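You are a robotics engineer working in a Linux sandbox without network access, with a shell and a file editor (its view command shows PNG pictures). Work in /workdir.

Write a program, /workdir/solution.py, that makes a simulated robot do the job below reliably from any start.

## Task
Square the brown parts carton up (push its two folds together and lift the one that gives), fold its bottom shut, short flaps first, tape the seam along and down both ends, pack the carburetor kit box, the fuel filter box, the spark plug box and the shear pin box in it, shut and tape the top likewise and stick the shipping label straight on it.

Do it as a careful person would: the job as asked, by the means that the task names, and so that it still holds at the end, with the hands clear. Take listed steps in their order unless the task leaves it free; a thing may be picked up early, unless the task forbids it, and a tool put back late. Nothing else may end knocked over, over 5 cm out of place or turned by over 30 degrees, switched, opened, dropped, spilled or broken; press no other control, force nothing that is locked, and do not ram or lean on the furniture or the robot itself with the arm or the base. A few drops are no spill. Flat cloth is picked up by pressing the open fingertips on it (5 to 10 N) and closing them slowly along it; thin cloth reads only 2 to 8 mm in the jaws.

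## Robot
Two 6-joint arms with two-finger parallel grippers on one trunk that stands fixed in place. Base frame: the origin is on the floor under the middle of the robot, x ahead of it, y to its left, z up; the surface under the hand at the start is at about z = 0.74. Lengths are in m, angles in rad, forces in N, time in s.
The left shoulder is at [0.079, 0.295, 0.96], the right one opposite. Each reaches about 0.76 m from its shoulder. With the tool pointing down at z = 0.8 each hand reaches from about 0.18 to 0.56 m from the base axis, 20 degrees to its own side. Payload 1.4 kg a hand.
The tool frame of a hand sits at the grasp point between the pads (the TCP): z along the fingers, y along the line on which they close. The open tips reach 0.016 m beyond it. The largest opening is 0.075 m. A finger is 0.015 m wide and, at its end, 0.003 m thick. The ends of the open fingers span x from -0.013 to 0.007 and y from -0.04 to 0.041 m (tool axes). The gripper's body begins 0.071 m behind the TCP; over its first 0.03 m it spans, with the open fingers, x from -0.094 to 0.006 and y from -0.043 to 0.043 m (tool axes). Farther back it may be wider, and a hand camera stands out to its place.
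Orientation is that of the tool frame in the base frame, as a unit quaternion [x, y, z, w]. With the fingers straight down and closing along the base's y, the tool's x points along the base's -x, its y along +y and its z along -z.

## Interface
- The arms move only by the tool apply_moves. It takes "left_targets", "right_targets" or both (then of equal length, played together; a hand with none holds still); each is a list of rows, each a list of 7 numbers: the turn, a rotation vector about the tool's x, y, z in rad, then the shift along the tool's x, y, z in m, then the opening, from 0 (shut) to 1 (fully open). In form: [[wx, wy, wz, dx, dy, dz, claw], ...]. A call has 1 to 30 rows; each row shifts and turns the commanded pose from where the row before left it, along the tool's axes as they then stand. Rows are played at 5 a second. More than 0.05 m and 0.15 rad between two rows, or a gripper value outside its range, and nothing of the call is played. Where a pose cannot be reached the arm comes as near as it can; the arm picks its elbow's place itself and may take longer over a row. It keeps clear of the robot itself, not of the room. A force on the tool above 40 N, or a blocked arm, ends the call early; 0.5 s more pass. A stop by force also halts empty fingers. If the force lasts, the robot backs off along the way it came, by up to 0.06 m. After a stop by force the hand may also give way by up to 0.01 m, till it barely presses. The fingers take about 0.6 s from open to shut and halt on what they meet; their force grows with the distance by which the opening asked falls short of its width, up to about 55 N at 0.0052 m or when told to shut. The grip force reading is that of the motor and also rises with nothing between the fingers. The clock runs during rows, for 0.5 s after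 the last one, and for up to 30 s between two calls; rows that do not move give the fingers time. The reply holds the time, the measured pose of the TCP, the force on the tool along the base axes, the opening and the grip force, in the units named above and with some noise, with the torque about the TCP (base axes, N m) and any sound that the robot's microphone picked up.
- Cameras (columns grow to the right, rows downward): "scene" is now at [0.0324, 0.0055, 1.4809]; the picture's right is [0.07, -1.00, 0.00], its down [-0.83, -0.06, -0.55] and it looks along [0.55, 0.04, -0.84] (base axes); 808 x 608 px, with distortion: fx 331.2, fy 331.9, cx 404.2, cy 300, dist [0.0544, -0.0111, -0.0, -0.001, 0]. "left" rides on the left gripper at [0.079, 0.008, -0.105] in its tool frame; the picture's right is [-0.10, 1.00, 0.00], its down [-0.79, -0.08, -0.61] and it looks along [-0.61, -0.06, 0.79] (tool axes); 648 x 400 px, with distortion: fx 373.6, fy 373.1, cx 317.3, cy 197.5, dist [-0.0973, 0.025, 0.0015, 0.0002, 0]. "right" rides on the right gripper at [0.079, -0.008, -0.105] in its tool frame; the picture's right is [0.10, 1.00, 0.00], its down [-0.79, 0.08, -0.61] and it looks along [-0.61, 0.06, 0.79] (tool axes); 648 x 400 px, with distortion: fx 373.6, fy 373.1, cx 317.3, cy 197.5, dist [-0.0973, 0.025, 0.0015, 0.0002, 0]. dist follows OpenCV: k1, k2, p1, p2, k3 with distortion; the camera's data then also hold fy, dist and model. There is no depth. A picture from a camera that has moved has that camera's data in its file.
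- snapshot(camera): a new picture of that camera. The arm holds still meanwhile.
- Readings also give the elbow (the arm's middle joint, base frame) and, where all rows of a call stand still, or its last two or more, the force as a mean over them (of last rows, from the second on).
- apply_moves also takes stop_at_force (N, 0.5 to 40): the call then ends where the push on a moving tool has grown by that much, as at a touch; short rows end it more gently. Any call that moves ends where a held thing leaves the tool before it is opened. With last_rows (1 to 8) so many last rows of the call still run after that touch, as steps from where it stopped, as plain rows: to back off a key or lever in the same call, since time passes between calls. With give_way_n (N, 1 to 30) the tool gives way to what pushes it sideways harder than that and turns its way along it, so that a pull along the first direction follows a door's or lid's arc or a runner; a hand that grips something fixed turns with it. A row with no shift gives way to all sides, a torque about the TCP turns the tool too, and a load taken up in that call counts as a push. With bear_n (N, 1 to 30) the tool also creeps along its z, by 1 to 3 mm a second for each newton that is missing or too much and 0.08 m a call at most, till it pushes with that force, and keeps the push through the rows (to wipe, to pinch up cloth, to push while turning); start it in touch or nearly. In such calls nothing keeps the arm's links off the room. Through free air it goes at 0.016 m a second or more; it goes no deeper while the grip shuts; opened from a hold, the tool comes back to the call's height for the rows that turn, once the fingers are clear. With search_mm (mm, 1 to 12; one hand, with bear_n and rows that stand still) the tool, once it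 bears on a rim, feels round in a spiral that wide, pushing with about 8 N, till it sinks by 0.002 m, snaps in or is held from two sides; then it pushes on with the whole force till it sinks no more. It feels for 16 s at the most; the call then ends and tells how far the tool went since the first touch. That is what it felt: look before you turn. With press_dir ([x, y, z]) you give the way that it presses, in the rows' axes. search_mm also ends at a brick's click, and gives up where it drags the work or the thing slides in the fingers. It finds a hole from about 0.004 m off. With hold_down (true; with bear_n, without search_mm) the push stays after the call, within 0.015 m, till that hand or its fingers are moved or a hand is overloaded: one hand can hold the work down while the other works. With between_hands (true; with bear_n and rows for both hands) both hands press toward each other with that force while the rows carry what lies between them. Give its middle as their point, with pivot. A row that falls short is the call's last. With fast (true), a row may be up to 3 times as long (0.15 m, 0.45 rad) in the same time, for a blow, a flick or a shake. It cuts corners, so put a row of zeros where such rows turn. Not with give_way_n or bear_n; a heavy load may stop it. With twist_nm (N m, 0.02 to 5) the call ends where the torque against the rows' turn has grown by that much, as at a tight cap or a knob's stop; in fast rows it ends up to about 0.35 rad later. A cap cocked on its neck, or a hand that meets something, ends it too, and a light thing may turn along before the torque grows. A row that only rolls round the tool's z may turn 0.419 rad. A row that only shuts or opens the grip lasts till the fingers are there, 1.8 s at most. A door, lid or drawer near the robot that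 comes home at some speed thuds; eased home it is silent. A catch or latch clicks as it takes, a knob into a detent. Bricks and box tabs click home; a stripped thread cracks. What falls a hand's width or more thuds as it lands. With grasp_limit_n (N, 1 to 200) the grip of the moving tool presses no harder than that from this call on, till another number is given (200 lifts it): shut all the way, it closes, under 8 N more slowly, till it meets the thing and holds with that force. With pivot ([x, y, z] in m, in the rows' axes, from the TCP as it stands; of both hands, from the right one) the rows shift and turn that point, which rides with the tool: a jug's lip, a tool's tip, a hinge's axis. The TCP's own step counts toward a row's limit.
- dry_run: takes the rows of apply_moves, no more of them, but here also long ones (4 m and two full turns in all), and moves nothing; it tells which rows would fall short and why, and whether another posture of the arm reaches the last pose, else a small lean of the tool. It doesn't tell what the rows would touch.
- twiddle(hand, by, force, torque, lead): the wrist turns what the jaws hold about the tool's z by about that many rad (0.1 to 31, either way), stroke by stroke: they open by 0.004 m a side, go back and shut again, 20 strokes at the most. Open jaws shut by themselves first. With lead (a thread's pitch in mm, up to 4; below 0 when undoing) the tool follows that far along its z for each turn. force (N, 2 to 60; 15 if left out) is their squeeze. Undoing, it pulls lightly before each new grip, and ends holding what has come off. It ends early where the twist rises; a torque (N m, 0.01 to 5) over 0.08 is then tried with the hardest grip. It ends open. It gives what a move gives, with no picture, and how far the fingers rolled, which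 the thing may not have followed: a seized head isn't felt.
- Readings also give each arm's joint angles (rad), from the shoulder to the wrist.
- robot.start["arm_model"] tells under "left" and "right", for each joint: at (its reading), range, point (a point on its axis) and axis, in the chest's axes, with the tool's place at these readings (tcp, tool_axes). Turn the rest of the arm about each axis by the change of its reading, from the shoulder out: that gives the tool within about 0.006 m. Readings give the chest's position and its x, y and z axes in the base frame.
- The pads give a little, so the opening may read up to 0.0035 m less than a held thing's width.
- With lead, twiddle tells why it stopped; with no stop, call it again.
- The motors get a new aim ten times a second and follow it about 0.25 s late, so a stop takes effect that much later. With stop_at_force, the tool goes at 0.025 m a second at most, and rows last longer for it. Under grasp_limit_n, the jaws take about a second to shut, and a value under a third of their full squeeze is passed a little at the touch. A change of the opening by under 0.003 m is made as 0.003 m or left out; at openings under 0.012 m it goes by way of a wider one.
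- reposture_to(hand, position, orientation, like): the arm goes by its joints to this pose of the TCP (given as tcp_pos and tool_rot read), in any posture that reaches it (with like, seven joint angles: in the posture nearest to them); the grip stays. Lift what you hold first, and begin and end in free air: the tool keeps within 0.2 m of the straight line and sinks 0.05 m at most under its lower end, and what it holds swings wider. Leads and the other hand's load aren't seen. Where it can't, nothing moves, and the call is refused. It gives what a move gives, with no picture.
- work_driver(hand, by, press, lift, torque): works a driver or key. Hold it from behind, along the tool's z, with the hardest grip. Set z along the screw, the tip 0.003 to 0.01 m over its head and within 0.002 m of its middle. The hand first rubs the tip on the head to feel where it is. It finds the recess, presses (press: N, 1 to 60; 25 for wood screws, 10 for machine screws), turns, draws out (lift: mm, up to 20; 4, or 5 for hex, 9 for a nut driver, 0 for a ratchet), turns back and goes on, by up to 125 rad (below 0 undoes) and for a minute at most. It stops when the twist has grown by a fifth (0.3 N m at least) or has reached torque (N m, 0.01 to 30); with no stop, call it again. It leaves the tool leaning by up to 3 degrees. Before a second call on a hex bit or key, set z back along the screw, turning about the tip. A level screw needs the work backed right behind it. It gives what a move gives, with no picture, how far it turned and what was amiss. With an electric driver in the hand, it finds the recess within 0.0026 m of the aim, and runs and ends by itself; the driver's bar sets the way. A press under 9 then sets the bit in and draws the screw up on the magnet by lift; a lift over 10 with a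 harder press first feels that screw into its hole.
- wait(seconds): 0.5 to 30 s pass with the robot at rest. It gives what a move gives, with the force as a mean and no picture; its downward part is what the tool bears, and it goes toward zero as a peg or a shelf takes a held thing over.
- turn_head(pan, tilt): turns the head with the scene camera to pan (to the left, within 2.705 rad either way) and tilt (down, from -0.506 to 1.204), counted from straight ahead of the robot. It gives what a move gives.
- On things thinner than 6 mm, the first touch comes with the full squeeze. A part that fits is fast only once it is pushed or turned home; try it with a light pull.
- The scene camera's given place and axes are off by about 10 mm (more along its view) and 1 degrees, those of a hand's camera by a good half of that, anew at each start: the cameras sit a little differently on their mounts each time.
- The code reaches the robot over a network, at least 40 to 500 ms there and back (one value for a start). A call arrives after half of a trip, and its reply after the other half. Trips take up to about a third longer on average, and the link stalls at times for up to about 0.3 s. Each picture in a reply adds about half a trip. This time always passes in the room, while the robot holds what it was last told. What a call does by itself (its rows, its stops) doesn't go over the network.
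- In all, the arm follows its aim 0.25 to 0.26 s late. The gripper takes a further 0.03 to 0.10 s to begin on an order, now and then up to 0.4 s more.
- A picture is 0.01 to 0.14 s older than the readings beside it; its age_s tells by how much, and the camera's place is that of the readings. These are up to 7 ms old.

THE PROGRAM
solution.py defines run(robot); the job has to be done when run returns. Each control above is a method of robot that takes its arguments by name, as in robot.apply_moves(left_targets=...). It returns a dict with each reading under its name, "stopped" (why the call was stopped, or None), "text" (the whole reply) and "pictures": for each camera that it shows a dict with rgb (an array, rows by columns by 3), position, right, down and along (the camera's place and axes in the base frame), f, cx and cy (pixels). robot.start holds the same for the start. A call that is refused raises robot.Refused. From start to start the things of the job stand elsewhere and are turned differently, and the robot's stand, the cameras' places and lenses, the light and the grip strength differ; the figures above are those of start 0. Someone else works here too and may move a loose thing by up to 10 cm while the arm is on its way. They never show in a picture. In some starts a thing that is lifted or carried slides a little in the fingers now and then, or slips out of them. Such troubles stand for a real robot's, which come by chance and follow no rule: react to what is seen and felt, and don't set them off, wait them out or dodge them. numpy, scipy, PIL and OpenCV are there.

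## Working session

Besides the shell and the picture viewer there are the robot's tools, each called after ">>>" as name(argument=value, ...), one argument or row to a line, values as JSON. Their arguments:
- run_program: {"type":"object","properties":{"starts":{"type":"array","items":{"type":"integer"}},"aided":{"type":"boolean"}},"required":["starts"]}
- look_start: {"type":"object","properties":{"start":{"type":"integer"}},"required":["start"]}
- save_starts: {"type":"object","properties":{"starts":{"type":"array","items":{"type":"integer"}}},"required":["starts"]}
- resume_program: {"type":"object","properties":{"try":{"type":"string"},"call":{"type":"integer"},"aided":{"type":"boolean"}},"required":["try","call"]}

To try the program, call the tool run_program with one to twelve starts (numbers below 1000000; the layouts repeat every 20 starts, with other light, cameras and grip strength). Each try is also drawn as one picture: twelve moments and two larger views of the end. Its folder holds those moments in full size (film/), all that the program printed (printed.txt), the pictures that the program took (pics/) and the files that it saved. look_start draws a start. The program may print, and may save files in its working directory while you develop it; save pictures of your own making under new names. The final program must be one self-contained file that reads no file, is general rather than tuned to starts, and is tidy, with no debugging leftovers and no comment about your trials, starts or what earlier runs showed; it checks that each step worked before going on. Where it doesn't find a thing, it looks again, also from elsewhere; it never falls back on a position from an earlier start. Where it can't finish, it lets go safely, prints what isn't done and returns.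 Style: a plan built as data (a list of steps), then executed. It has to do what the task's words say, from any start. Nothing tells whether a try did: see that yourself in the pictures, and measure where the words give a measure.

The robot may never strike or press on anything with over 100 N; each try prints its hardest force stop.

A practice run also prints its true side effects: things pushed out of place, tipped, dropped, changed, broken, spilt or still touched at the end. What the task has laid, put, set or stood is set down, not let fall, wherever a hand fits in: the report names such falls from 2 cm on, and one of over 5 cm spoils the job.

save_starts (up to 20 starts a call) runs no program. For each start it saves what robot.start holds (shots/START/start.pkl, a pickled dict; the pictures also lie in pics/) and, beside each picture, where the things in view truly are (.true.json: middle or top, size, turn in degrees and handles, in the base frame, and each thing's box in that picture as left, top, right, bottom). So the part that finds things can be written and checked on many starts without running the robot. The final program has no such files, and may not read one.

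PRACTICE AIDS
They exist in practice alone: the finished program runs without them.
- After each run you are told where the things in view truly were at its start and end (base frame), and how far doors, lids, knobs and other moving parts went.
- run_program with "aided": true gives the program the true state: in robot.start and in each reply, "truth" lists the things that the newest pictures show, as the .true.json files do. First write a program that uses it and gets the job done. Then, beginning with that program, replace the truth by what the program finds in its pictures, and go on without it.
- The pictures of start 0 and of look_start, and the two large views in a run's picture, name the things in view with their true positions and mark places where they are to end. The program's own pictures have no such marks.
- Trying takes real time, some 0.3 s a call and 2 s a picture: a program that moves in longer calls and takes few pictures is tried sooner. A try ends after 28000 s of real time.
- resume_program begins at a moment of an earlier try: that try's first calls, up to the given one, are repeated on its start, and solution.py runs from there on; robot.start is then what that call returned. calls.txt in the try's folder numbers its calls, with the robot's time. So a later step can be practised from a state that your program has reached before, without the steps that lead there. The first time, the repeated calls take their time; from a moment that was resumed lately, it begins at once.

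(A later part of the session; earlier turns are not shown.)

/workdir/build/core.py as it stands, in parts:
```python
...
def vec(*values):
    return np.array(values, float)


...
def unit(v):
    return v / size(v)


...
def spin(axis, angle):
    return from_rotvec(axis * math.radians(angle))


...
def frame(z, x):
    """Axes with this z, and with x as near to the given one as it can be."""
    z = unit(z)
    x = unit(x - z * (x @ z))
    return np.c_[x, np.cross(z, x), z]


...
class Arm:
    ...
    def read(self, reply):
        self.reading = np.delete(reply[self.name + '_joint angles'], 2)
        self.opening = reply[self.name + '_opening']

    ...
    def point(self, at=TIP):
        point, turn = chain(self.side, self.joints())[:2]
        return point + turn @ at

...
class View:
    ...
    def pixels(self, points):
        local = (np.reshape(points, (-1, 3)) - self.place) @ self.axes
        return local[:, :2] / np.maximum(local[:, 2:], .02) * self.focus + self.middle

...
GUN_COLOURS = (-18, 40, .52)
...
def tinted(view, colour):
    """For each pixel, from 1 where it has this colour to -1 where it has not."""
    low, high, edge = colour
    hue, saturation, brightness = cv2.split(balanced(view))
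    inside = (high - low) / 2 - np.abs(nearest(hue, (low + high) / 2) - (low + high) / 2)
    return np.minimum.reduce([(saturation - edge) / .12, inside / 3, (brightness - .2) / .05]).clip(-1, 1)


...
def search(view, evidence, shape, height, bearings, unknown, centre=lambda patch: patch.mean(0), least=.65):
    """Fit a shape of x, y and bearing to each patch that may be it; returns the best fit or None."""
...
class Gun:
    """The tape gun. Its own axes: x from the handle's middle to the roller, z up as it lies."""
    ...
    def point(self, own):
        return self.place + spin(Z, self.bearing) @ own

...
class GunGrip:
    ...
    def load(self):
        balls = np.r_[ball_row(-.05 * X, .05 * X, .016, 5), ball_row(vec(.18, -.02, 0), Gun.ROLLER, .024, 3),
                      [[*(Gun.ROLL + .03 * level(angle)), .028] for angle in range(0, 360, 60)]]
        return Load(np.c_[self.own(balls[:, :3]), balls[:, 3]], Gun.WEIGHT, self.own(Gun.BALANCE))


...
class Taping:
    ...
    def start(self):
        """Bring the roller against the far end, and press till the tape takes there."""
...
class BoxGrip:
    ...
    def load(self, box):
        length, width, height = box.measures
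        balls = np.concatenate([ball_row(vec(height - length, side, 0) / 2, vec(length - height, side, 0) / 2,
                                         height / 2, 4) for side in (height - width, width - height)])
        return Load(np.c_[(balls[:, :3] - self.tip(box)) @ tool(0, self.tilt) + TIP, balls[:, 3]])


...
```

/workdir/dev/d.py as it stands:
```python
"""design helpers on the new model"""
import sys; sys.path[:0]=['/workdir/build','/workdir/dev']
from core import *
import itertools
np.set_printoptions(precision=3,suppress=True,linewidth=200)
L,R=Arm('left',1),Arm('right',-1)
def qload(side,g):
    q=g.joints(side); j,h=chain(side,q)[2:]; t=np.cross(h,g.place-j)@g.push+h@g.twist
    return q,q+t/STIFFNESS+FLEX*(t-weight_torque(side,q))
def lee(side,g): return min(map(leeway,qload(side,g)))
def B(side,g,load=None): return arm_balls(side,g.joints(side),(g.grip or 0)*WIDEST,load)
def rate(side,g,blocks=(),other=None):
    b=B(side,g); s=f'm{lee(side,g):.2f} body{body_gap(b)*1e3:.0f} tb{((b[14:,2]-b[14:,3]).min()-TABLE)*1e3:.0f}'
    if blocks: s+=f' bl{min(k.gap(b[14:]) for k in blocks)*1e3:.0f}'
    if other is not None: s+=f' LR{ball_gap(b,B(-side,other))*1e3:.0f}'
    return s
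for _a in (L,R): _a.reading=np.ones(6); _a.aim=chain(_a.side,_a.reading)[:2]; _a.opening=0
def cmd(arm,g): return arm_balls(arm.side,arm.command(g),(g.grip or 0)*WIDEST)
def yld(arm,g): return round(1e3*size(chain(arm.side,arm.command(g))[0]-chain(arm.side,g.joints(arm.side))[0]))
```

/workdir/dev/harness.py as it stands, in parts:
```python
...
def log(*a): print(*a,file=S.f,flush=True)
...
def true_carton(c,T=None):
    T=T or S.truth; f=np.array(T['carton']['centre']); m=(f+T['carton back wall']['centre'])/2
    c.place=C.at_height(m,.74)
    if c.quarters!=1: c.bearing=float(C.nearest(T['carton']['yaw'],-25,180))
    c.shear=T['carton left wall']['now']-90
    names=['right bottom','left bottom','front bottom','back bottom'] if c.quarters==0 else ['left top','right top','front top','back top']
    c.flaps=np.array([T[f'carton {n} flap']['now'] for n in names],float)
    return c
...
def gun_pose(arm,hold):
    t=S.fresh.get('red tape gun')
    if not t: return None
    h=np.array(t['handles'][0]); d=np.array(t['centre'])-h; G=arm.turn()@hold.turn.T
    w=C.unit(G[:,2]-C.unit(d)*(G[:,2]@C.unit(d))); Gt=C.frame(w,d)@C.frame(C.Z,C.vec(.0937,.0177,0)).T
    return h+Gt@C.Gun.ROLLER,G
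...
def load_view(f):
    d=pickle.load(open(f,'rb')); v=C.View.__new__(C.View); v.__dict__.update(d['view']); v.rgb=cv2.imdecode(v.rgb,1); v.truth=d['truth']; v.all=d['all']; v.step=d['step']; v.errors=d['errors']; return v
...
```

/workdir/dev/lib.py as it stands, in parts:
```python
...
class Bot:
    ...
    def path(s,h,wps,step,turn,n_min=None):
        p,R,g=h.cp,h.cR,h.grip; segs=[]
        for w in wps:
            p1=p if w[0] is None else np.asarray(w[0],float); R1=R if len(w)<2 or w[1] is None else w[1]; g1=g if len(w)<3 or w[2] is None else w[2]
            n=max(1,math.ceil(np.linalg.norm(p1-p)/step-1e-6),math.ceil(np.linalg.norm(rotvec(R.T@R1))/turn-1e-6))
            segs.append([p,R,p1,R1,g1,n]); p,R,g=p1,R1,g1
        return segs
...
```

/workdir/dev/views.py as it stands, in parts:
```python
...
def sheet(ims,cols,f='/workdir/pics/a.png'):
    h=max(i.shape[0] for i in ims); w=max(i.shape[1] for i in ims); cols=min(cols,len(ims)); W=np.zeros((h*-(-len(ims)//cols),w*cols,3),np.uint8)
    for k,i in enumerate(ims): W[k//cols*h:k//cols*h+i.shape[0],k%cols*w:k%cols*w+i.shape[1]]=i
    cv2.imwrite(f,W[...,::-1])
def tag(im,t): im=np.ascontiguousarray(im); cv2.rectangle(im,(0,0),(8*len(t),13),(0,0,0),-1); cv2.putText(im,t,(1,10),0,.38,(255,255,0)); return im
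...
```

View /workdir/pics/a.png

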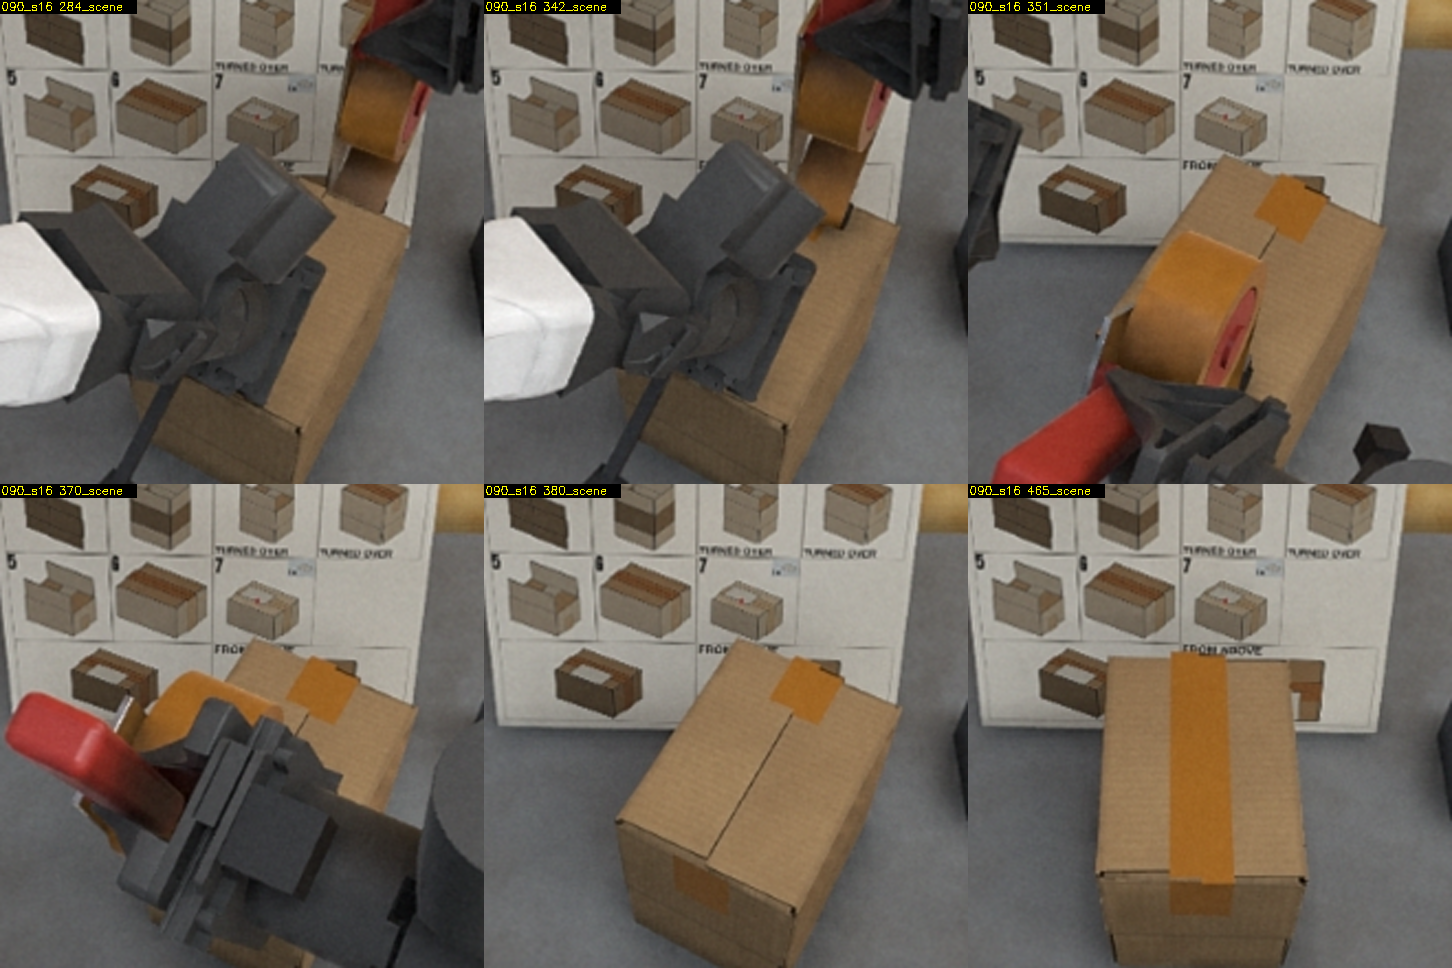

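```bash
cd /workdir && cat > dev/lat.py <<'E'
import sys,glob,re,numpy as np
rows=[]
for run in sys.argv[1:]:
  for d in sorted(glob.glob(f'/workdir/runs/{run}_start*'),key=lambda s:int(s.rsplit('start')[1])):
    try: T=open(d+'/log.txt').read()
    except OSError: continue
    for m in re.finditer(r'== (\d+) tape the (\w+).*?(?=\n==|\nEND)',T,re.S):
        s=m.group(); P=re.findall(r'#\d+ (.*)\n(?:    GAP.*\n)*    roller \[([-\d,]+)\] \[([-\d,]+)\]',s)
        far,top,near=[],[],[]
        for l,a,b in P:
            a,b=np.array(a.split(','),int),np.array(b.split(','),int); n=l.count('rip'); t=f"{b[1]}{'R'*n}{'S'*l.count('snap')}"
            e=re.search(r'R \S+ e(-?\d+),(-?\d+)',l); f=np.hypot(int(e.group(1)),int(e.group(2)))
            if b[0]>112 and f>35: far.append(t)
            elif -100<b[0]<=112: top.append(t)
            elif b[0]<-115 and f>25: near.append(t)
        err=[np.array(b.split(','),int)[1]-np.array(a.split(','),int)[1] for l,a,b in P]
        if P: print(d.split('/')[-1].replace('start',''),m.group(2)[:1],f'err {err[0]} {err[len(err)//2]} {err[-2]} |',*far,'|',*top,'|',*near,'TROUBLE'*('TROUBLE' in s))
E
python3 dev/lat.py 079 080 081 082 083 084 085 086 087 088 089 090 | cut -c1-190
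```

```text
079_2 b err 11 5 21 | 7R 4 4 5R 8 7 9 | 11R 4RS 5 13R 9R 6R 5R 7R 8R 7R 6 | 15 18 16 12 
079_2 t err 11 4 1 | 8 6 5 7R 8 13R | 5 -1R 10R 10 9R 5R 7R 4R 7R 10RR | 7 7R 7RS -9 
079_3 b err 6 -4 1 | 0 -2 -1 2R 2 2 | 8R -7R 1 1 0R -2R -2R -3R -3RR -6R | -8 0R 2 2 
079_3 t err 4 -4 -7 | 0 -1 -2 0R 1 | 4R -11 2R 2 -2R -3R -1R -3R -5R -4R | -1R -3 -3R -13 
079_5 b err 6 1 6 | -1R -1 -1 0R 0 1 1 | 11R -4R 1R 6R 4 2R 3R 4R 2RR 2R | 3 4R 5 9 
079_5 t err 8 6 0 | 4 2R 0 3 5R 5 4R | 10 -1R 4 4 7R 4R 5R 6R 5R 7R 4R 1 0 | 8 7R 7 -6 
079_12 b err 7 5 21 | 3 5R 3 7 7R 5 8 | 14R 3R 7 9 8R 8R 4R 5R 6R 3R | 7R 8 10R 21 
079_14 b err 8 6 3 | 3 2 3R 7 6R 6 6 10 | 12R 4RR 3R 4 3R 3R 0R 1R 4R 5R | TROUBLE
079_14 b err 6 1 -14 | -4R -2 -1 1 2R 0 1 1 | 2R -4R -1 -4 -9R -13R -10R -18R -14 -15 | TROUBLE
079_14 b err 6 2 -13 | -2 -2R -1 1 1R 2 3 9R | -3RS -3 -1R -2 -8R -11R -12R -15 -12RR -13R | TROUBLE
081_4 b err 8 1 6 | 5R 2 2R 5 7 7R 4 7 | 12R 1R 6R 5 4R 4R 5R 2R 0RR 2R 2 | -1R 2R 4 5R 
081_8 b err 20 15 15 | 15 13 12R 14 16 15 15 17 17 | 23 17 | TROUBLE
081_8 b err 21 15 16 | 15 14 13 13 15R 16 16 15 15 16 | 18 | TROUBLE
081_8 b err 9 2 7 | 4R 3 2 1R 4 3 6R 6 6R | 9 3R 5 6 2R 0R 1R 3R 3R 3RR 0 2 | 0R 3R 5 5R 8S 
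081_8 t err 4 0 6 | 4R 3 0R 2 -1R 0 2 | 11R -4R 1 3 3R 0R 1R 0R 0R 4R 1R 2 2 2 0 -1 0R 5 | TROUBLE
081_8 t err 6 3 6 | 3R 0 0R -1 1R 2 3 | 10R -3R 1 6 5R 4R 4R 3R 1R 3R 3R 3 4R 2 2 3 4 | TROUBLE
081_8 t err 9 4 8 | 7R 4 3R 3 4R 5 5 | 11R 9 -1R 4 6 6R 3R 6R 6R 4R 5R 3R 5 5 4 3 4 5 | TROUBLE
081_9 b err 10 3 13 | 5R 3 4R 4 7 7R 5 6 | 15R 6R 5 9R 6R 7R 5R 4R 0R 0R 0R 1 2 3 6 | 
081_11 b err 7 -1 8 | 1R 1 1R -1 1 1R 2 2 | 9R -1R 3 3 0R -1R 0R 0R -2RR -2R -4 -4 -5 | 1R 3 5R 5 
081_11 t err 5 1 -10 | 4R 1R 1 -1 4R 4 4R | 5 -5R 5R 4 3R 1R 2R 2R 2R 0R -2R | 5R -1R 0 0R -2 
081_13 b err 5 -3 7 | 1R -1 1R 0 2 1 3R 4 2 | 7 3RR 4 3 -1R -1R 1R -3R -3R -2R -5 -3 -4 -3 | 6R 8R 8 9R 
081_13 t err 14 9 13 | 12R 10 10 7R 11 13R 11 11 | 16 10R 13 12 11R 11R 11R 13R 8R 9R 10R 9 9 8 | 13R 11R 12 14R 19S 19 
081_16 b err 1 -9 3 | -4R -8 -8 -9 -3R -3 -5 | -1R -5 -12R 1R -3 -6R -9R -7R -8R -8R -9R -12 | -1R -1 1R 2 
081_16 t err 21 17 17 | 19 18 14R 14 15R 16 16 | 25 | TROUBLE
081_17 b err 0 -3 4 | -4R -5 -2R -4 0 -1R -2 -1 | 0 -7R -4R -2 -2R -3R -2R -2R -6RR -3R -27S -17 -1R 4 21 24 20 | 
081_17 b err 11 10 12 | 9R 9R 8 7 8R 9 12 14 | 18 7RS 11 11 10R 10R 9R 10R 9R 10R -14S -3 10R 16 32 31 32 | 
081_17 b err -2 -3 2 | -5R -7R -7 -6 -4R -5 -5 -1R | -1 -7R -3 -3 -4 -5R -3R -2R -3RR -4R -31S -16 -2R 5 15 15 17 | 
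081_18 b err 8 4 9 | 4R 3R 3 7 5R 4 5 10 | 8R 1R 11 9R 5 4R 5R 5R 4RR 5R 3 2 4 | 5R 7 9 9 
081_18 t err 8 3 -1 | 5R 4 1 0R 2 3 | 10R -2 -2R 9R 8 3R 3R 5R 5R 3RR 7 3 | 5R 6 6 6R 4S 4 4 
081_18 t err 9 5 4 | 6R 4 7 8R 8 | 15R -2RS 10 9R 6R 7R 6R 7R 5RR 6 5 3 | 8R 5 6R 5 3RSS 5 6 
081_18 t err 3 0 -4 | 5R 1 2 3R 2 | 9R -6R 6R 6 4R 2R 2R 0R 2R 3R | 4R 4 3R 4 0RSS -1 0 
081_19 b err 7 0 22 | 3R 2 2R 1 5R 6 4 6 | 10R 2R 6 6 3R 4R 3R 1R 1R 0R -2 -2 -2 | 7R 10 13R 14 
081_19 t err 7 3 2 | 5R 2R 2 0 0R 0 2 | 10R -3 2 6 2R 3R 2R 3R 4R 1R 1 | 5R 6R 7 5R 6S 6 5 
082_0 b err -6 -11 8 | -9R -11 -11 -10R -10R -7 -8 | -2 -6 -10R -8R -10R -11R -9R -10R -11RR -13R -15 | -2R 0 2R 4 
082_1 b err 2 -1 1 | -4R -3 -4 -1R -1R 0 0 | 8 3R -2R -2R -3R -2R -1R -1RR -3R | -4R -2 -2R -5 
082_9 b err -2 -3 7 | -4R -7 -7 -8R -5 -4R -5 | 0 1R -3R -4R -6R -2R -4R -4R -2R -7 -7 -5 | 
082_10 b err 4 -1 -8 | 1 -2 -5 -8 -14 | | TROUBLE
082_10 b err 0 -4 0 | -3R -5 -5 -6R -3 -1R -3 | 6 0 -2R -1R -4R -5R -4R -3R -4R -5R -7 -8 -8 | -6R -3 -1R 
082_12 b err -3 -10 12 | -7R -7 -8 -8 -7R -8R -5 | -1 -5RR -9R -9R -7R -10R -9R -10RR -10R -14 -13 | -5R -4 
082_14 b err 3 -2 17 | 0R -1 -3 -4R 0 -1R 0 | 6R 4R 1R -1R -1R -1R 0R -1R -3RR -5 -7 -5 | 6R 11 13R 12 14S 
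082_16 b err -3 -11 -18 | -10 -12 -15 -18 -20 | | TROUBLE
082_16 b err 12 3 -5 | 5 7 -2 -4 -6 | | TROUBLE
082_16 b err -7 -12 -17 | -14 -17 -17 | | TROUBLE
085_16 b err 2 -5 -3 | -5R -7 -8 -5 -6R -5 | -1 | TROUBLE
085_16 b err -6 -10 -9 | -7R -13 -15 -12 -11 -10R | -5 | TROUBLE
085_16 b err -2 -14 2 | -7R -10 -11 -8R -7 -2R | 0 -3R -6 -8R -8R -12R -8R -10R -19 -20 -20 -20 -20 -21 -21 | -10RS -7 -4R TROUBLE
085_16 b err 4 -3 3 | -2R -4R -6 -4R -4 3R | 1 1 -1R 1R -4R -1R -2R -5R -6RR -5R | -5R -4 -4R -2 
086_7 b err 6 2 26 | 3R -1 -2R 1 5 4R | 6 8R 2R 0R 1R 3R 4R 2R 1RR 5R 4 5 | 19 20 21 22 21S TROUBLE
086_7 b err 3 3 11 | -4R -4 -4R -9 -4R -4 | 0 0R -3R -2R -1R 2R 4R 7R 7RR 5 | 11R 10R 9 9R 7S 
086_16 b err -1 -9 -1 | -8R -10R -9 -9 -8R -6 | -2 -2 -9R -6R -8R -11R -9R -11R -12RR -10R | -7R -6R -3 -2R -1 0S 
088_7 b err 5 0 2 | 2R 1 0R 1 2 1R | 5 6 0R -1R 2R 0R 0R 0R 2R 2RR 1 -3 | 3 3R 3 0R -5 1S 
089_7 b err 5 0 10 | 3R -2 -1 3R 3 0R | 7 4 6R 2R 0R 0R 2R 1R 0R 0RR 1R 2 5 | 10R 10 9 9 7S TROUBLE
090_16 b err -10 -16 -16 | -15 -14 -16 -15 -19 | | TROUBLE
090_16 b err -10 -17 -12 | -13R -17 -18 -17 -16 -14 | -6R -9R -13 -15 -16 -15 -15S -13 -16 -19 | -12 -11R -11 -12R -16S TROUBLE
090_16 b err -5 -9 -6 | -10R -13 -13 -11 -10 -10 | -1R -6RR -8R -9R -8R -7R -6R -7RR -7R | -4R -7R -6 -7R -5S 
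```

```bash
cd /workdir && cat > /tmp/ge.py <<'E'
import sys,glob,re,numpy as np
for run in sys.argv[1:]:
  for d in sorted(glob.glob(f'/workdir/runs/{run}_start*'),key=lambda s:int(s.rsplit('start')[1])):
    T=open(d+'/log.txt').read(); out=[]
    for m in re.finditer(r'== (\d+) take the tape gun(.*?)\n== \d+ tape the.*?(?=\n==|\nEND)',T,re.S):
        s=m.group(); g=re.findall(r'    gun \[([-\d,]+)\]',s); P=re.findall(r'    roller \[([-\d,]+)\] \[([-\d,]+)\]',s); c=re.findall(r'err \[([-\d,]+)\] (-?\d+)',s)
        if not P or not g: continue
        err=[int(b.split(',')[1])-int(a.split(',')[1]) for a,b in P]
        ce=np.array(c[-1][0].split(','),float)@[.5,.87]
        out.append(f"g{g[-1]} c{ce:.0f}/{c[-1][1]} e{err[0]},{err[min(8,len(err)-1)]}")
    if out: print(d.split('/')[-1].replace('start',''),' | '.join(out))
E
python3 /tmp/ge.py 079 081 082 085 086 088 090 | cut -c1-220; ls runs/090_start16/v2[56]*; python3 - <<'E'
import sys; sys.path[:0]=['/workdir/dev']
import harness as H, views as V, cv2
ims=[]
v=H.load_view('/workdir/runs/090_start16/v272_scene.pkl'); ims.append(cv2.resize(v.rgb[250:608,450:808],None,fx=1.6,fy=1.6,interpolation=cv2.INTER_CUBIC))
v=H.load_view('/workdir/runs/090_start16/v256_scene.pkl'); ims.append(cv2.resize(v.rgb[300:480,560:740],None,fx=3.2,fy=3.2,interpolation=cv2.INTER_CUBIC))
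v=H.load_view('/workdir/runs/090_start16/v438_scene.pkl'); ims.append(cv2.resize(v.rgb[200:440,240:480],None,fx=2.4,fy=2.4,interpolation=cv2.INTER_CUBIC))
V.sheet(ims,3)
E
```

```text
079_2 g-7,-10,-3 c-1/1 e11,7 | g-8,-8,-3 c-3/1 e11,8
079_3 g-10,3,-1 c-6/1 e6,2 | g-11,1,2 c-7/0 e4,0
079_5 g-5,-4,-3 c-1/0 e6,2 | g-4,-2,-3 c-3/0 e8,5
079_12 g2,6,-3 c-3/1 e7,4
079_14 g-5,3,-3 c-9/1 e8,7 | g-6,3,-2 c-10/3 e6,1 | g-7,6,0 c-9/3 e6,3
081_4 g2,-1,-3 c-2/1 e8,6
081_8 g6,15,0 c1/1 e20,15 | g6,14,-2 c2/0 e21,14 | g7,13,0 c2/2 e9,4 | g4,13,-2 c0/0 e4,2 | g6,15,-1 c2/0 e6,1 | g5,16,-1 c1/0 e9,5
081_9 g-3,8,-3 c1/0 e10,6
081_11 g-1,-2,2 c-4/1 e7,2 | g0,1,0 c-5/0 e5,2
081_13 g7,-11,-1 c4/2 e5,2 | g7,-9,3 c4/1 e14,11
081_16 g-8,25,4 c-14/0 e1,-5 | g-6,26,2 c-15/-1 e21,17
081_17 g7,-7,1 c1/2 e0,-2 | g6,-6,0 c1/2 e11,10 | g6,-8,1 c1/1 e-2,-4
081_18 g1,-16,-4 c3/2 e8,5 | g1,-17,-2 c4/1 e8,5 | g1,-16,-3 c4/1 e9,7 | g0,-17,-2 c4/0 e3,3
081_19 g1,-5,-2 c1/2 e7,4 | g3,-4,-3 c1/2 e7,2
082_0 g-6,3,-1 c-8/1 e-6,-11
082_1 g-9,-1,-9 c-3/1 e2,-1
082_9 g-2,11,2 c3/-1 e-2,-5
082_10 g-3,-1,-2 c-0/1 e4,-13 | g-3,-1,-4 c1/1 e0,-3
082_12 g6,8,0 c-3/2 e-3,-6
082_14 g-5,5,-6 c-5/0 e3,0
082_16 g-16,23,-1 c-15/0 e-3,-18 | g-14,23,2 c-16/-1 e12,-5 | g-12,26,3 c-15/0 e-7,-18
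085_16 g-8,24,2 c-15/-1 e2,-4 | g-9,24,3 c-16/0 e-6,-12 | g-9,24,-2 c-16/0 e-2,-6 | g-8,24,1 c-15/-1 e4,-3
086_7 g1,5,-2 c1/0 e6,3 | g-1,5,-8 c2/0 e3,-3
086_16 g-4,27,0 c-14/0 e-1,-8
088_7 g0,8,-3 c2/0 e5,2
090_16 g-4,25,3 c-14/-1 e-10,-16 | g-6,24,2 c-14/0 e-10,-15 | g-7,25,1 c-13/0 e-5,-10
runs/090_start16/v255_scene.pkl
runs/090_start16/v256_scene.pkl
runs/090_start16/v258_scene.pkl
```

View /workdir/pics/a.png

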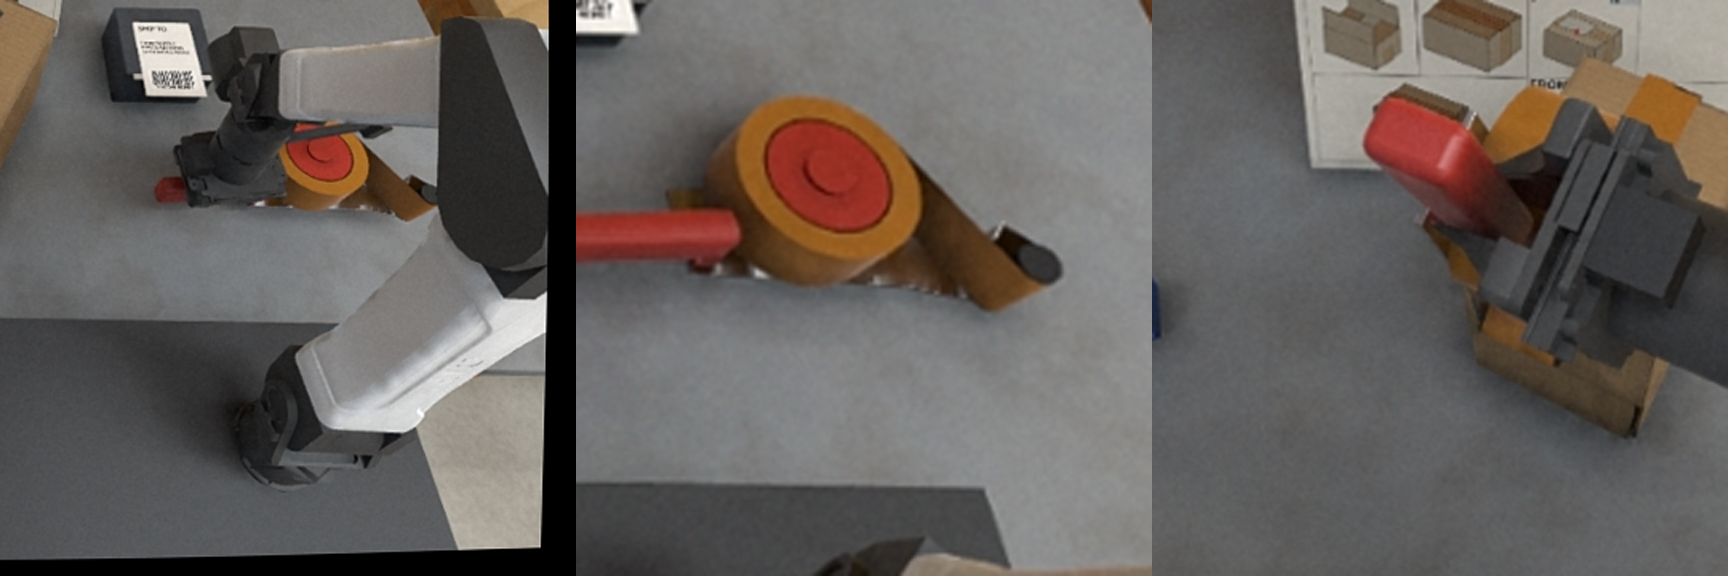

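```bash
cd /workdir && cat > /tmp/ge2.py <<'E'
import sys,glob,re,numpy as np
A=[]
for run in sys.argv[1:]:
  for d in sorted(glob.glob(f'/workdir/runs/{run}_start*'),key=lambda s:int(s.rsplit('start')[1])):
    T=open(d+'/log.txt').read(); out=[]
    for m in re.finditer(r'== (\d+) take the tape gun(.*?)\n== \d+ tape the.*?(?=\n==|\nEND)',T,re.S):
        s=m.group(); P=re.findall(r'    roller \[([-\d,]+)\] \[([-\d,]+)\]',s)
        if not P: continue
        pre=s[:s.index('    roller')]; k=pre.rindex('    carton [')
        C0=re.findall(r'C\[([-\d,]+)\]y(-?\d+)',T[:m.start()+k])[-1]; C1=re.findall(r'C\[([-\d,]+)\]y(-?\d+)',T[:m.start()+len(pre)])[-1]
        dl=(np.array(C1[0].split(','),float)-np.array(C0[0].split(','),float))[:2]@[.5,.87]; dy=(int(C1[1])-int(C0[1])+90)%180-90
        e=[int(b.split(',')[1])-int(a.split(',')[1]) for a,b in P][0]
        out.append(f"{e}={-dl-dy*2.6:.0f}+{e+dl+dy*2.6:.0f}"); A.append((e,-dl-dy*2.6,e+dl+dy*2.6))
    if out: print(d.split('/')[-1].replace('start',''),*out,end=' | ')
print(); print(np.mean(A,0),np.std(A,0))
E
python3 /tmp/ge2.py 079 081 082 085 086 088 090; sed -n 1,200p src/50_things.py
```

```text
079_2 11=77+-66 11=78+-67 | 079_3 6=75+-69 4=77+-73 | 079_5 6=75+-69 8=77+-69 | 079_12 7=79+-72 | 079_14 8=73+-65 6=69+-63 6=69+-63 | 081_4 8=-0+8 | 081_8 20=78+-58 21=79+-58 9=75+-66 4=75+-71 6=76+-70 9=77+-68 | 081_9 10=-0+10 | 081_11 7=78+-71 5=77+-72 | 081_13 5=75+-70 14=77+-63 | 081_16 1=-4+5 21=76+-55 | 081_17 0=75+-75 11=76+-65 -2=74+-76 | 081_18 8=-0+8 8=77+-69 9=77+-68 3=76+-73 | 081_19 7=78+-71 7=74+-67 | 082_0 -6=-4+-2 | 082_1 2=-4+6 | 082_9 -2=-0+-2 | 082_10 4=-0+4 0=0+-0 | 082_12 -3=0+-4 | 082_14 3=-0+3 | 082_16 -3=-3+0 12=3+9 -7=-4+-3 | 085_16 2=-3+5 -6=-1+-5 -2=-2+0 4=6+-2 | 086_7 6=3+3 3=-7+10 | 086_16 -1=73+-74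 | 088_7 5=4+1 | 090_16 -10=-4+-6 -10=-4+-6 -5=-6+1 | 
[  4.62962963  41.51074074 -36.88111111] [ 6.74206336 38.35534155 34.98831634]
# ---------------------------------------------------------------------------------------------
# The things, and how to find them
# ---------------------------------------------------------------------------------------------

# Colours after balancing on the grey table: least and greatest hue, and the saturation at an edge.
BROWN = (22, 40, .22)
ORANGE = (20, 40, .56)
RED = (-18, 14, .33)
GUN_COLOURS = (-18, 40, .52)


def balanced(view):
    """Hue, saturation and brightness, such that the table is grey and of brightness 1."""
    if not hasattr(view, 'hsv'):
        spots = np.array([(x, y, TABLE) for x in np.arange(.25, .62, .01) for y in np.arange(-.6, .5, .01)])
        u, v = view.pixels(spots).round().astype(int).T
        seen = (u >= 0) & (u < view.rgb.shape[1]) & (v >= 0) & (v < view.rgb.shape[0])
        colours = view.rgb[v[seen], u[seen]][~hidden(view)[v[seen], u[seen]]] + 1.
        colours = colours[np.ptp(colours, axis=1) < .3 * colours.max(1)]
        grey = np.median(colours, axis=0) if len(colours) > 20 else vec(115, 115, 115)
        view.hsv = cv2.cvtColor(((view.rgb + 1.) / grey).astype(np.float32), cv2.COLOR_RGB2HSV)
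    return view.hsv


def outline(view, points):
    return cv2.convexHull(view.pixels(points).astype(np.float32))[:, 0]


def hidden(view, blocks=()):
    """The pixels that the robot or these blocks may cover."""
    mask = np.zeros(view.rgb.shape[:2], np.uint8)
    depths = (view.robot[:, :3] - view.place) @ view.axes[:, 2]
    for pixel, radius, depth in zip(view.pixels(view.robot[:, :3]), view.robot[:, 3], depths):
        if depth > .03:
            slant = math.hypot(1, size(view.slopes(pixel)) / 2)
            cv2.circle(mask, pixel.astype(int).tolist(), int((radius + .003) * slant / depth * view.focus[0] + 2), 1, -1)
    for block in [*blocks, *([] if view.side else [BASE_PLATE])]:
        cv2.fillConvexPoly(mask, outline(view, block.corners()).round().astype(np.int32), 1)
    return mask > 0


def tinted(view, colour):
    """For each pixel, from 1 where it has this colour to -1 where it has not."""
    low, high, edge = colour
    hue, saturation, brightness = cv2.split(balanced(view))
    inside = (high - low) / 2 - np.abs(nearest(hue, (low + high) / 2) - (low + high) / 2)
    return np.minimum.reduce([(saturation - edge) / .12, inside / 3, (brightness - .2) / .05]).clip(-1, 1)


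def without_lettering(view, evidence):
    return cv2.morphologyEx(evidence, cv2.MORPH_CLOSE, np.ones((21, 21) if view.side else (7, 7)))


def patches(evidence, least=25):
    """The pixels of each connected patch, largest first."""
    mask = cv2.morphologyEx((evidence > 0).astype(np.uint8), cv2.MORPH_CLOSE, np.ones((3, 3), np.uint8))
    _, labels, stats, _ = cv2.connectedComponentsWithStats(mask)
    order = [n for n in np.argsort(-stats[:, cv2.CC_STAT_AREA]) if n and stats[n, cv2.CC_STAT_AREA] >= least]
    return [np.argwhere(labels == n)[:, ::-1] for n in order[:12]]


def within_reach(point):
    return -.05 < point[0] < .8 and abs(point[1]) < .75


class Fit:
    """Lays the outline of a shape over the evidence in a picture.

    A shape is a function from numbers to solids, each given by its corners. `cover` tells how well
    the pixels within the outline agree, `spill` how much of its border is of the same colour, and
    `seen` how much of it is in view.
    """

    def __init__(self, view, evidence, shape, starts, steps, unknown):
        self.view, self.shape = view, shape
        pixels = view.pixels(np.concatenate([solid for start in starts for solid in shape(start)]))
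        pad = 8 + .15 * np.ptp(pixels, axis=0).max()
        self.corner = np.floor(pixels.min(0) - pad).clip(-500, 1000)
        self.extent = np.ceil(pixels.max(0) + pad - self.corner).clip(1, 900).astype(int)
        self.zoom = float(np.clip(300 / self.extent.max(), .5, 4))
        self.known, self.evidence = self.cut(~unknown), self.cut(np.where(unknown, 0, evidence))
        self.values = self.refine(np.array(max(starts, key=self.score), float), steps)
        inside = self.draw(self.values) > 127
        border = (cv2.dilate(inside.astype(np.uint8), np.ones((17, 17), np.uint8)) > 0) & ~cv2.dilate(
            inside.astype(np.uint8), np.ones((7, 7), np.uint8)).astype(bool)
        self.seen = self.known[inside].sum() / max(1, inside.sum())
        self.cover = (self.evidence[inside] > 0).sum() / max(1, self.known[inside].sum())
        self.spill = (self.evidence[border] > 0).sum() / max(1, self.known[border].sum())
        self.quality = self.cover - self.spill if self.seen > .3 else 0

    def cut(self, picture):
        return cv2.warpAffine(picture.astype(np.float32), np.c_[np.eye(2), -self.corner] * self.zoom,
                              (self.extent * self.zoom).astype(int).tolist())

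    def polygon(self, solid):
        return (((outline(self.view, solid) - self.corner) * self.zoom).clip(-5000, 5000) * 16).astype(np.int32)

    def draw(self, values):
        mask = np.zeros(self.evidence.shape, np.uint8)
        for solid in self.shape(values):
            cv2.fillConvexPoly(mask, self.polygon(solid), 255, cv2.LINE_AA, 4)
        return mask

    def score(self, values):
        return float(np.vdot(self.draw(values).astype(np.float32), self.evidence)) / 255

    def refine(self, values, steps):
        for scale in (1, .3):
            simplex = values + np.r_[[np.zeros(len(steps))], np.diag(steps) * scale]
            values = minimize(lambda tried: -self.score(tried), values, method='Nelder-Mead', options=dict(
                initial_simplex=simplex, maxfev=50 * len(steps), xatol=1, fatol=.3)).x
        return values


class CartonFit(Fit):
    """A fit of faces that are each of even brightness; later faces cover earlier ones.

    The numbers are x, y, bearing, shear and the flaps' angles. The last five leave their
    expected values only for good evidence.
    """

    def __init__(self, view, evidence, shape, starts, steps, unknown):
        self.expected, self.shade = starts[0][3:], None
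        super().__init__(view, evidence, shape, starts, steps, unknown)

    def score(self, values):
        if self.shade is None:
            self.shade = self.cut(np.log(balanced(self.view)[..., 2] + .3))
        faces = np.zeros(self.evidence.shape, np.uint8)
        for n, face in enumerate(self.shape(values), 1):
            cv2.fillConvexPoly(faces, self.polygon(face), n, cv2.LINE_8, 4)
        counted = (faces > 0) & (self.known > .9)
        labels, shade = faces[counted], self.shade[counted]
        means = np.bincount(labels, shade) / np.bincount(labels).clip(1)
        uneven = np.minimum(np.abs(shade - means[labels]) * 1.5, .6).sum()
        surprise = 25 * np.log1p(((values[3:] - self.expected) / 8) ** 2).sum() + 10 * abs(values[3])
        return float(self.evidence[counted].sum() - uneven - surprise * self.zoom ** 2)

    def refine(self, values, steps):
        values = np.r_[super().refine(values, steps)[:4], values[4:]]
        for k in range(4, len(values)):
            values = max((np.r_[values[:k], angle, values[k + 1:]] for angle in range(-40, 100, 8)), key=self.score)
        return super().refine(values, steps)


def thickest(patch):
    """The pixel that lies deepest inside a patch."""
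    corner = patch.min(0) - 1
    mask = np.zeros(np.ptp(patch, axis=0) + 3, np.uint8)
    mask[tuple((patch - corner).T)] = 1
    return corner + np.unravel_index(cv2.distanceTransform(mask, cv2.DIST_L2, 5).argmax(), mask.shape)


def search(view, evidence, shape, height, bearings, unknown, centre=lambda patch: patch.mean(0), least=.65):
    """Fit a shape of x, y and bearing to each patch that may be it; returns the best fit or None."""
    fits = []
    for patch in patches(np.where(unknown, 0, evidence)):
        middle = view.on_level(centre(patch), height)[0]
        starts = [vec(*middle[:2], bearing) for bearing in bearings]
        expected = cv2.contourArea(outline(view, np.concatenate(shape(starts[0]))))
        if within_reach(middle) and .12 < len(patch) / max(expected, 1) < 2.5:
            fits.append(Fit(view, evidence, shape, starts, (.008, .008, 8), unknown))
    best = max(fits, key=lambda fit: fit.quality * min(1, fit.seen + .3), default=None)
    return best if best and best.quality > least else None


@dataclass(eq=False)
class Box:
    name: str
    measures: tuple
    colour: tuple
    place: np.ndarray = None
    bearing: float = 0.
    packed: bool = False

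    def block(self, values=None):
        x, y, bearing = (*self.place[:2], self.bearing) if values is None else values
        return upright((x, y), bearing, *self.measures)

    def shape(self, values):
        return [self.block(values).corners()]

    def evidence(self, view):
        return without_lettering(view, tinted(view, self.colour))

    def find(self, view, blocks=()):
        fit = search(view, self.evidence(view), self.shape, TABLE + self.measures[2] * .7, range(0, 180, 15),
                     hidden(view, blocks))
        if fit:
            self.place, self.bearing = at_height(fit.values, TABLE), fit.values[2]
        return fit

    def refine(self, view):
        """Fit it again, near where it is thought to be; a small part of it in view will do."""
        fit = Fit(view, self.evidence(view), self.shape, [(*self.place[:2], self.bearing)], (.008, .008, 5), hidden(view))
        self.place, self.bearing = at_height(fit.values, TABLE), fit.values[2]
        return fit if fit.seen > .1 and fit.cover - fit.spill > .6 else None


@dataclass(eq=False)
```

```bash
cd /workdir && sed -n 250,444p src/50_things.py
```

```text
    def feeder(self):
        return upright(self.place + level(self.bearing) * .026, self.bearing, .125, .125, .075)

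    @staticmethod
    def evidence(view):
        _, saturation, brightness = cv2.split(balanced(view))
        white = np.minimum((brightness - 1.35) / .25, (.25 - saturation) / .05).clip(-1, 1)
        return without_lettering(view, white)

    def find(self, view, blocks=()):
        fit = search(view, self.evidence(view), self.shape, self.height, range(0, 180, 15), hidden(view, blocks))
        if fit:
            self.place = at_height(fit.values, self.height)
            self.bearing = nearest(fit.values[2], heading(self.place) / 2, 180)
        return fit

    def refine(self, view):
        """Fit it again, near where it is thought to be."""
        fit = Fit(view, self.evidence(view), self.shape, [(*self.place[:2], self.bearing)], (.008, .008, 5), hidden(view))
        self.place, self.bearing = at_height(fit.values, self.height), fit.values[2]
        return fit


@dataclass(eq=False)
class FlatCarton:
    """The folded carton. The bearing points from its bottom flaps to its top flaps."""
    place: np.ndarray = None
    bearing: float = 0.
    name = 'flat carton'

    def block(self, values=None):
        x, y, bearing = (*self.place[:2], self.bearing) if values is None else values
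        return upright((x, y), bearing, .256, .361, .009)

    @property
    def middle(self):
        return self.place

    def point(self, ahead, left, up):
        return self.place + spin(Z, self.bearing) @ vec(ahead, left, up)

    def way_to(self, spot):
        return size(spot.place - self.place) + abs(spot.bearing - self.bearing) / 500

    def toward(self, spot, share):
        """Part way to a spot. It turns late, when it is clear of its old neighbours."""
        return FlatCarton(self.place + (spot.place - self.place) * share,
                          self.bearing + (spot.bearing - self.bearing) * share ** 2)

    def find(self, view, blocks=()):
        evidence = np.minimum(tinted(view, BROWN), -tinted(view, GUN_COLOURS))
        fit = search(view, cv2.morphologyEx(evidence, cv2.MORPH_CLOSE, np.ones((5, 5))),
                     lambda values: [self.block(values).corners()], TABLE + .009, range(-90, 90, 6),
                     hidden(view, blocks))
        if fit:
            self.place, self.bearing = at_height(fit.values, TABLE), nearest(fit.values[2], 0, 180)
        return fit


@dataclass(eq=False)
class Carton:
    """The squared carton. The bearing runs along its seam, away from the robot.

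    `flaps` are the angles of the near, far, left and right flap of the end that is being shut:
    0 is in line with the wall, 90 is shut. `quarters` counts the quarter turns from bottom up.
    """
    place: np.ndarray
    bearing: float
    flaps: np.ndarray
    quarters: int = 0
    shear: float = 0.
    name = 'carton'
    LENGTH, WIDTH, HEIGHT, FLAP, BOARD = .21, .15, .106, .075, .0037

    @property
    def along(self):
        return level(self.bearing)

    @property
    def across(self):
        return level(self.bearing + 90)

    @property
    def middle(self):
        return at_height(self.place, TABLE + (.129, .109, .0567)[self.quarters])

    def point(self, along, across, up):
        """A point, counted from the middle of the shut upper face."""
        return self.middle + self.along * along + self.across * across + Z * (self.HEIGHT / 2 + self.BOARD + up)

    def block(self):
        if self.quarters == 1:
            return upright(self.place - self.along * .036, self.bearing, .19, .165, .22)
        height = self.point(0, 0, self.FLAP * max(0, *map(cos, self.flaps)))[2] - TABLE
        near, far, left, right = (self.FLAP * sin(max(0, -angle)) for angle in self.flaps)
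        return upright(self.place + (self.along * (far - near) + self.across * (left - right)) / 2, self.bearing,
                       .22 + near + far, .16 + left + right, height)

    def faces(self, eye):
        """The floor, the walls and the flaps, in the order in which they cover each other."""
        rim = np.array([X * along * (self.LENGTH + self.BOARD) + level(90 + self.shear) * across * (self.WIDTH + self.BOARD)
                        + Z * self.HEIGHT for along, across in ((-1, -1), (-1, 1), (1, 1), (1, -1))]) / 2
        drop, walls, flaps = Z * (.181 if self.quarters == 0 else .109), [], []
        for k, angle in zip((0, 2, 1, 3), self.flaps):
            a, b = rim[k], rim[(k + 1) % 4]
            walls.append([a - drop, b - drop, b, a])
            slot, rise = unit(b - a) * .002, Z * self.BOARD * (sin(angle) / 2 - (k % 2 == 0))
            a, b = a + slot + rise, b - slot + rise
            reach = (Z * cos(angle) + unit(np.cross(slot, Z)) * sin(angle)) * (self.FLAP + self.BOARD / 2 * sin(angle))
            flaps.append([a, b, b + reach, a + reach])
        axes = spin(Z, self.bearing) @ spin(Y, -90 * (self.quarters == 1))
        floor, walls, flaps = (self.middle + np.array(part) @ axes.T for part in ([rim - drop], walls, flaps))
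        return [*floor, *(face for part in (walls, flaps)
                          for face in sorted(part, key=lambda face: -size(face[2:].mean(0) - eye)))]

    def find(self, view, blocks=(), clutter=False):
        def posed(values):
            return replace(self, place=at_height(values, TABLE), bearing=values[2],
                           shear=values[3] * (self.quarters != 1), flaps=values[4:] if len(values) > 4 else self.flaps)

        evidence, unknown = tinted(view, BROWN), hidden(view, blocks) | clutter
        solid = cv2.morphologyEx((evidence > 0).astype(np.uint8), cv2.MORPH_CLOSE, np.ones((5, 5), np.uint8))
        evidence[binary_erosion(binary_fill_holes(solid), iterations=2)] = 1
        places = [view.on_level(patch.mean(0), self.point(0, 0, -.04)[2])[0]
                  for patch in patches(np.where(unknown, 0, evidence), 3000)]
        places = [self.place] + [place for place in places if size((place - self.place)[:2]) < .16]
        count = 4 if self.quarters == 1 else 8
        starts = [np.r_[place[:2], self.bearing + turn, 0, self.flaps][:count] for place in places for turn in (-15, 0, 15)]
        fit = CartonFit(view, evidence, lambda values: posed(values).faces(view.place), starts,
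                        (.008, .008, 5, 5, 10, 10, 10, 10)[:count], unknown)
        vars(self).update(vars(posed(fit.values)))
        return fit

    def shows_tape(self, view, alongs, z):
        """Whether the centre line is more colourful than the card beside it, at each of these places."""
        spots = np.array([at_height(self.place + self.along * along, z) for along in alongs])
        saturation = cv2.blur(balanced(view)[..., 1], (3, 3))
        on, left, right = (saturation[tuple(view.pixels(spots + self.across * aside).round().astype(int).T[::-1])]
                           for aside in (0, .05, -.05))
        note('tape', (on - np.maximum(left, right)) / 10)  #DEV
        return on > np.maximum(left, right) + .15


def find_leaflet(marks):
    """The leaning board with the instructions, as the plane that holds the most marks."""
    marks = marks[(marks[:, 2] > TABLE + .02) & (marks[:, 2] < TABLE + .3) & (marks[:, 0] < .9)]
    best = []
    for bearing in range(-70, 71):
        axes = spin(Z, bearing) @ spin(Y, 27)
        depths = marks @ axes[:, 0]
        for depth in np.arange(.1, .5, .004) - TABLE * sin(27) + .25:
            on = np.abs(depths - depth) < .005
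            if on.sum() > len(best):
                best, found = marks[on], (axes, depth)
    if len(best) < 20:
        return None
    axes, depth = found
    across = np.percentile(best @ axes[:, 1], (3, 97)).mean()
    middle = axes @ vec(depth, across, (TABLE + .133 - depth * axes[2, 0]) / axes[2, 2])
    return Block(middle, axes, vec(.004, .23, .155))


def find_table(view, blocks):
    """Lay the outline of the table top over the edges of the grey that the head sees."""
    step, depth, width = .005, 150, 270
    _, saturation, brightness = cv2.split(balanced(view))
    grey = np.minimum((.25 - saturation) / .1, (.55 - np.abs(np.log(brightness))) / .2).clip(0, 1)
    layers = np.dstack([np.log(view.rgb + 10.), grey]).astype(np.float32)
    layers[hidden(view, blocks) | binary_dilation(view.rgb.max(2) == 0, iterations=3)] = np.nan
    cells = np.arange(-200, 200) * step

    def best(bearing):
        spots = vec(.55, -.05, TABLE) + cells[:, None, None] * level(bearing) + cells[:, None] * level(bearing + 90)
        pixels = view.pixels(spots).reshape(*spots.shape[:2], 2).astype(np.float32)
        above = cv2.remap(layers, pixels, None, cv2.INTER_LINEAR, borderValue=[np.nan] * 4)
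        score = .6 * cv2.blur(np.nan_to_num(above[..., 3] - .5), (width, depth))
        for axis, half, side in ((0, depth // 2, (width, 1)), (1, width // 2, (1, depth))):
            contrast = np.minimum(np.linalg.norm(np.gradient(above[..., :3], axis=axis), axis=2) / .1, 1)
            for way in (-1, 1):
                edge = np.nan_to_num(contrast * np.roll(above[..., 3], 2 * way, axis))
                score += np.roll(cv2.blur(edge, side), -way * half, axis)
        peak = np.unravel_index(score.argmax(), score.shape)
        return score[peak], upright(spots[peak], bearing, depth * step, width * step, 0)

    return max(map(best, np.arange(-60, 61, 1.)), key=lambda pair: pair[0])[1]


def boxes():
    return [Box('carburetor kit box', (.100, .054, .034), (200, 245, .3)),
            Box('fuel filter box', (.085, .042, .042), (90, 150, .24)),
            Box('spark plug box', (.088, .050, .026), (41, 66, .4)),
            Box('shear pin box', (.070, .045, .030), RED)]
```

```bash
cd /workdir && cat > dev/gv.py <<'E'
"""taping pictures with truth: yields (name, view after straddle, view after far end, view after seam, job)"""
from d import *
import harness as H, glob, re, pickle, os, core
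core.note=lambda *a:None
def cases(runs):
  for run in runs:
    for d in sorted(glob.glob(f'/workdir/runs/{run}_start*'),key=lambda s:int(s.rsplit('start')[1])):
        T=open(d+'/log.txt').read()
        for m in re.finditer(r'== (\d+) tape the \w+ \(call (\d+).*?(?=\n==|\nEND)',T,re.S):
            ck=f'{d}/ck{int(m.group(1)):02d}_{m.group(2)}.pkl'; s=m.group().split('TROUBLE')[0]
            n=re.findall(r'#(\d+) look scene',s)
            if not os.path.exists(ck) or len(n)<2: continue
            try: job=pickle.load(open(ck,'rb'))[0]
            except Exception as e: continue
            yield d.split('/')[-1].replace('start','')+'.'+n[0],[H.load_view(f'{d}/v{int(k):03d}_scene.pkl') for k in n[:3]],job
def gun_model(v):
    ld=v.robot[44+23:44+37,:3]; x=unit(ld[4]-ld[0]); y=ld[8:].mean(0)-ld[2]; y=unit(y-x*(y@x))
    return ld[2],np.c_[x,y,np.cross(x,y)]
def true_lateral(v,c):
    t=v.all['red tape gun']; h=np.array(t['handles'][0]); d=np.array(t['centre'])-h; G=gun_model(v)[1]
    w=unit(G[:,2]-unit(d)*(G[:,2]@unit(d))); Gt=frame(w,d)@frame(Z,vec(.0937,.0177,0)).T
    c=H.true_carton(replace(c),v.all)
    return (h+Gt@Gun.ROLLER-c.point(0,0,0))@spin(Z,c.bearing)
E
cat > /tmp/gv1.py <<'E'
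from gv import *
import views as V
ims=[]
for name,vs,job in list(cases(['081','082','086','090']))[::4][:10]:
    v=vs[1]; p,G=gun_model(v); im=v.rgb.copy(); ev=tinted(v,GUN_COLOURS)
    c=v.pixels(np.array([p+G@Gun.ROLL]))[0].astype(int); sl=np.s_[max(0,c[1]-90):c[1]+70,c[0]-55:c[0]+55]
    a=cv2.resize(im[sl],None,fx=2.6,fy=2.6,interpolation=cv2.INTER_CUBIC); b=cv2.resize(((ev[sl]+1)*127).astype(np.uint8),None,fx=2.6,fy=2.6)
    ims.append(V.tag(a,name)); 
    if len(ims)<=5: ims.append(None); ims[-1]=np.dstack([b]*3)
V.sheet(ims[:12],6)
E
dev/py /tmp/gv1.py
```

```text
(no output)
```

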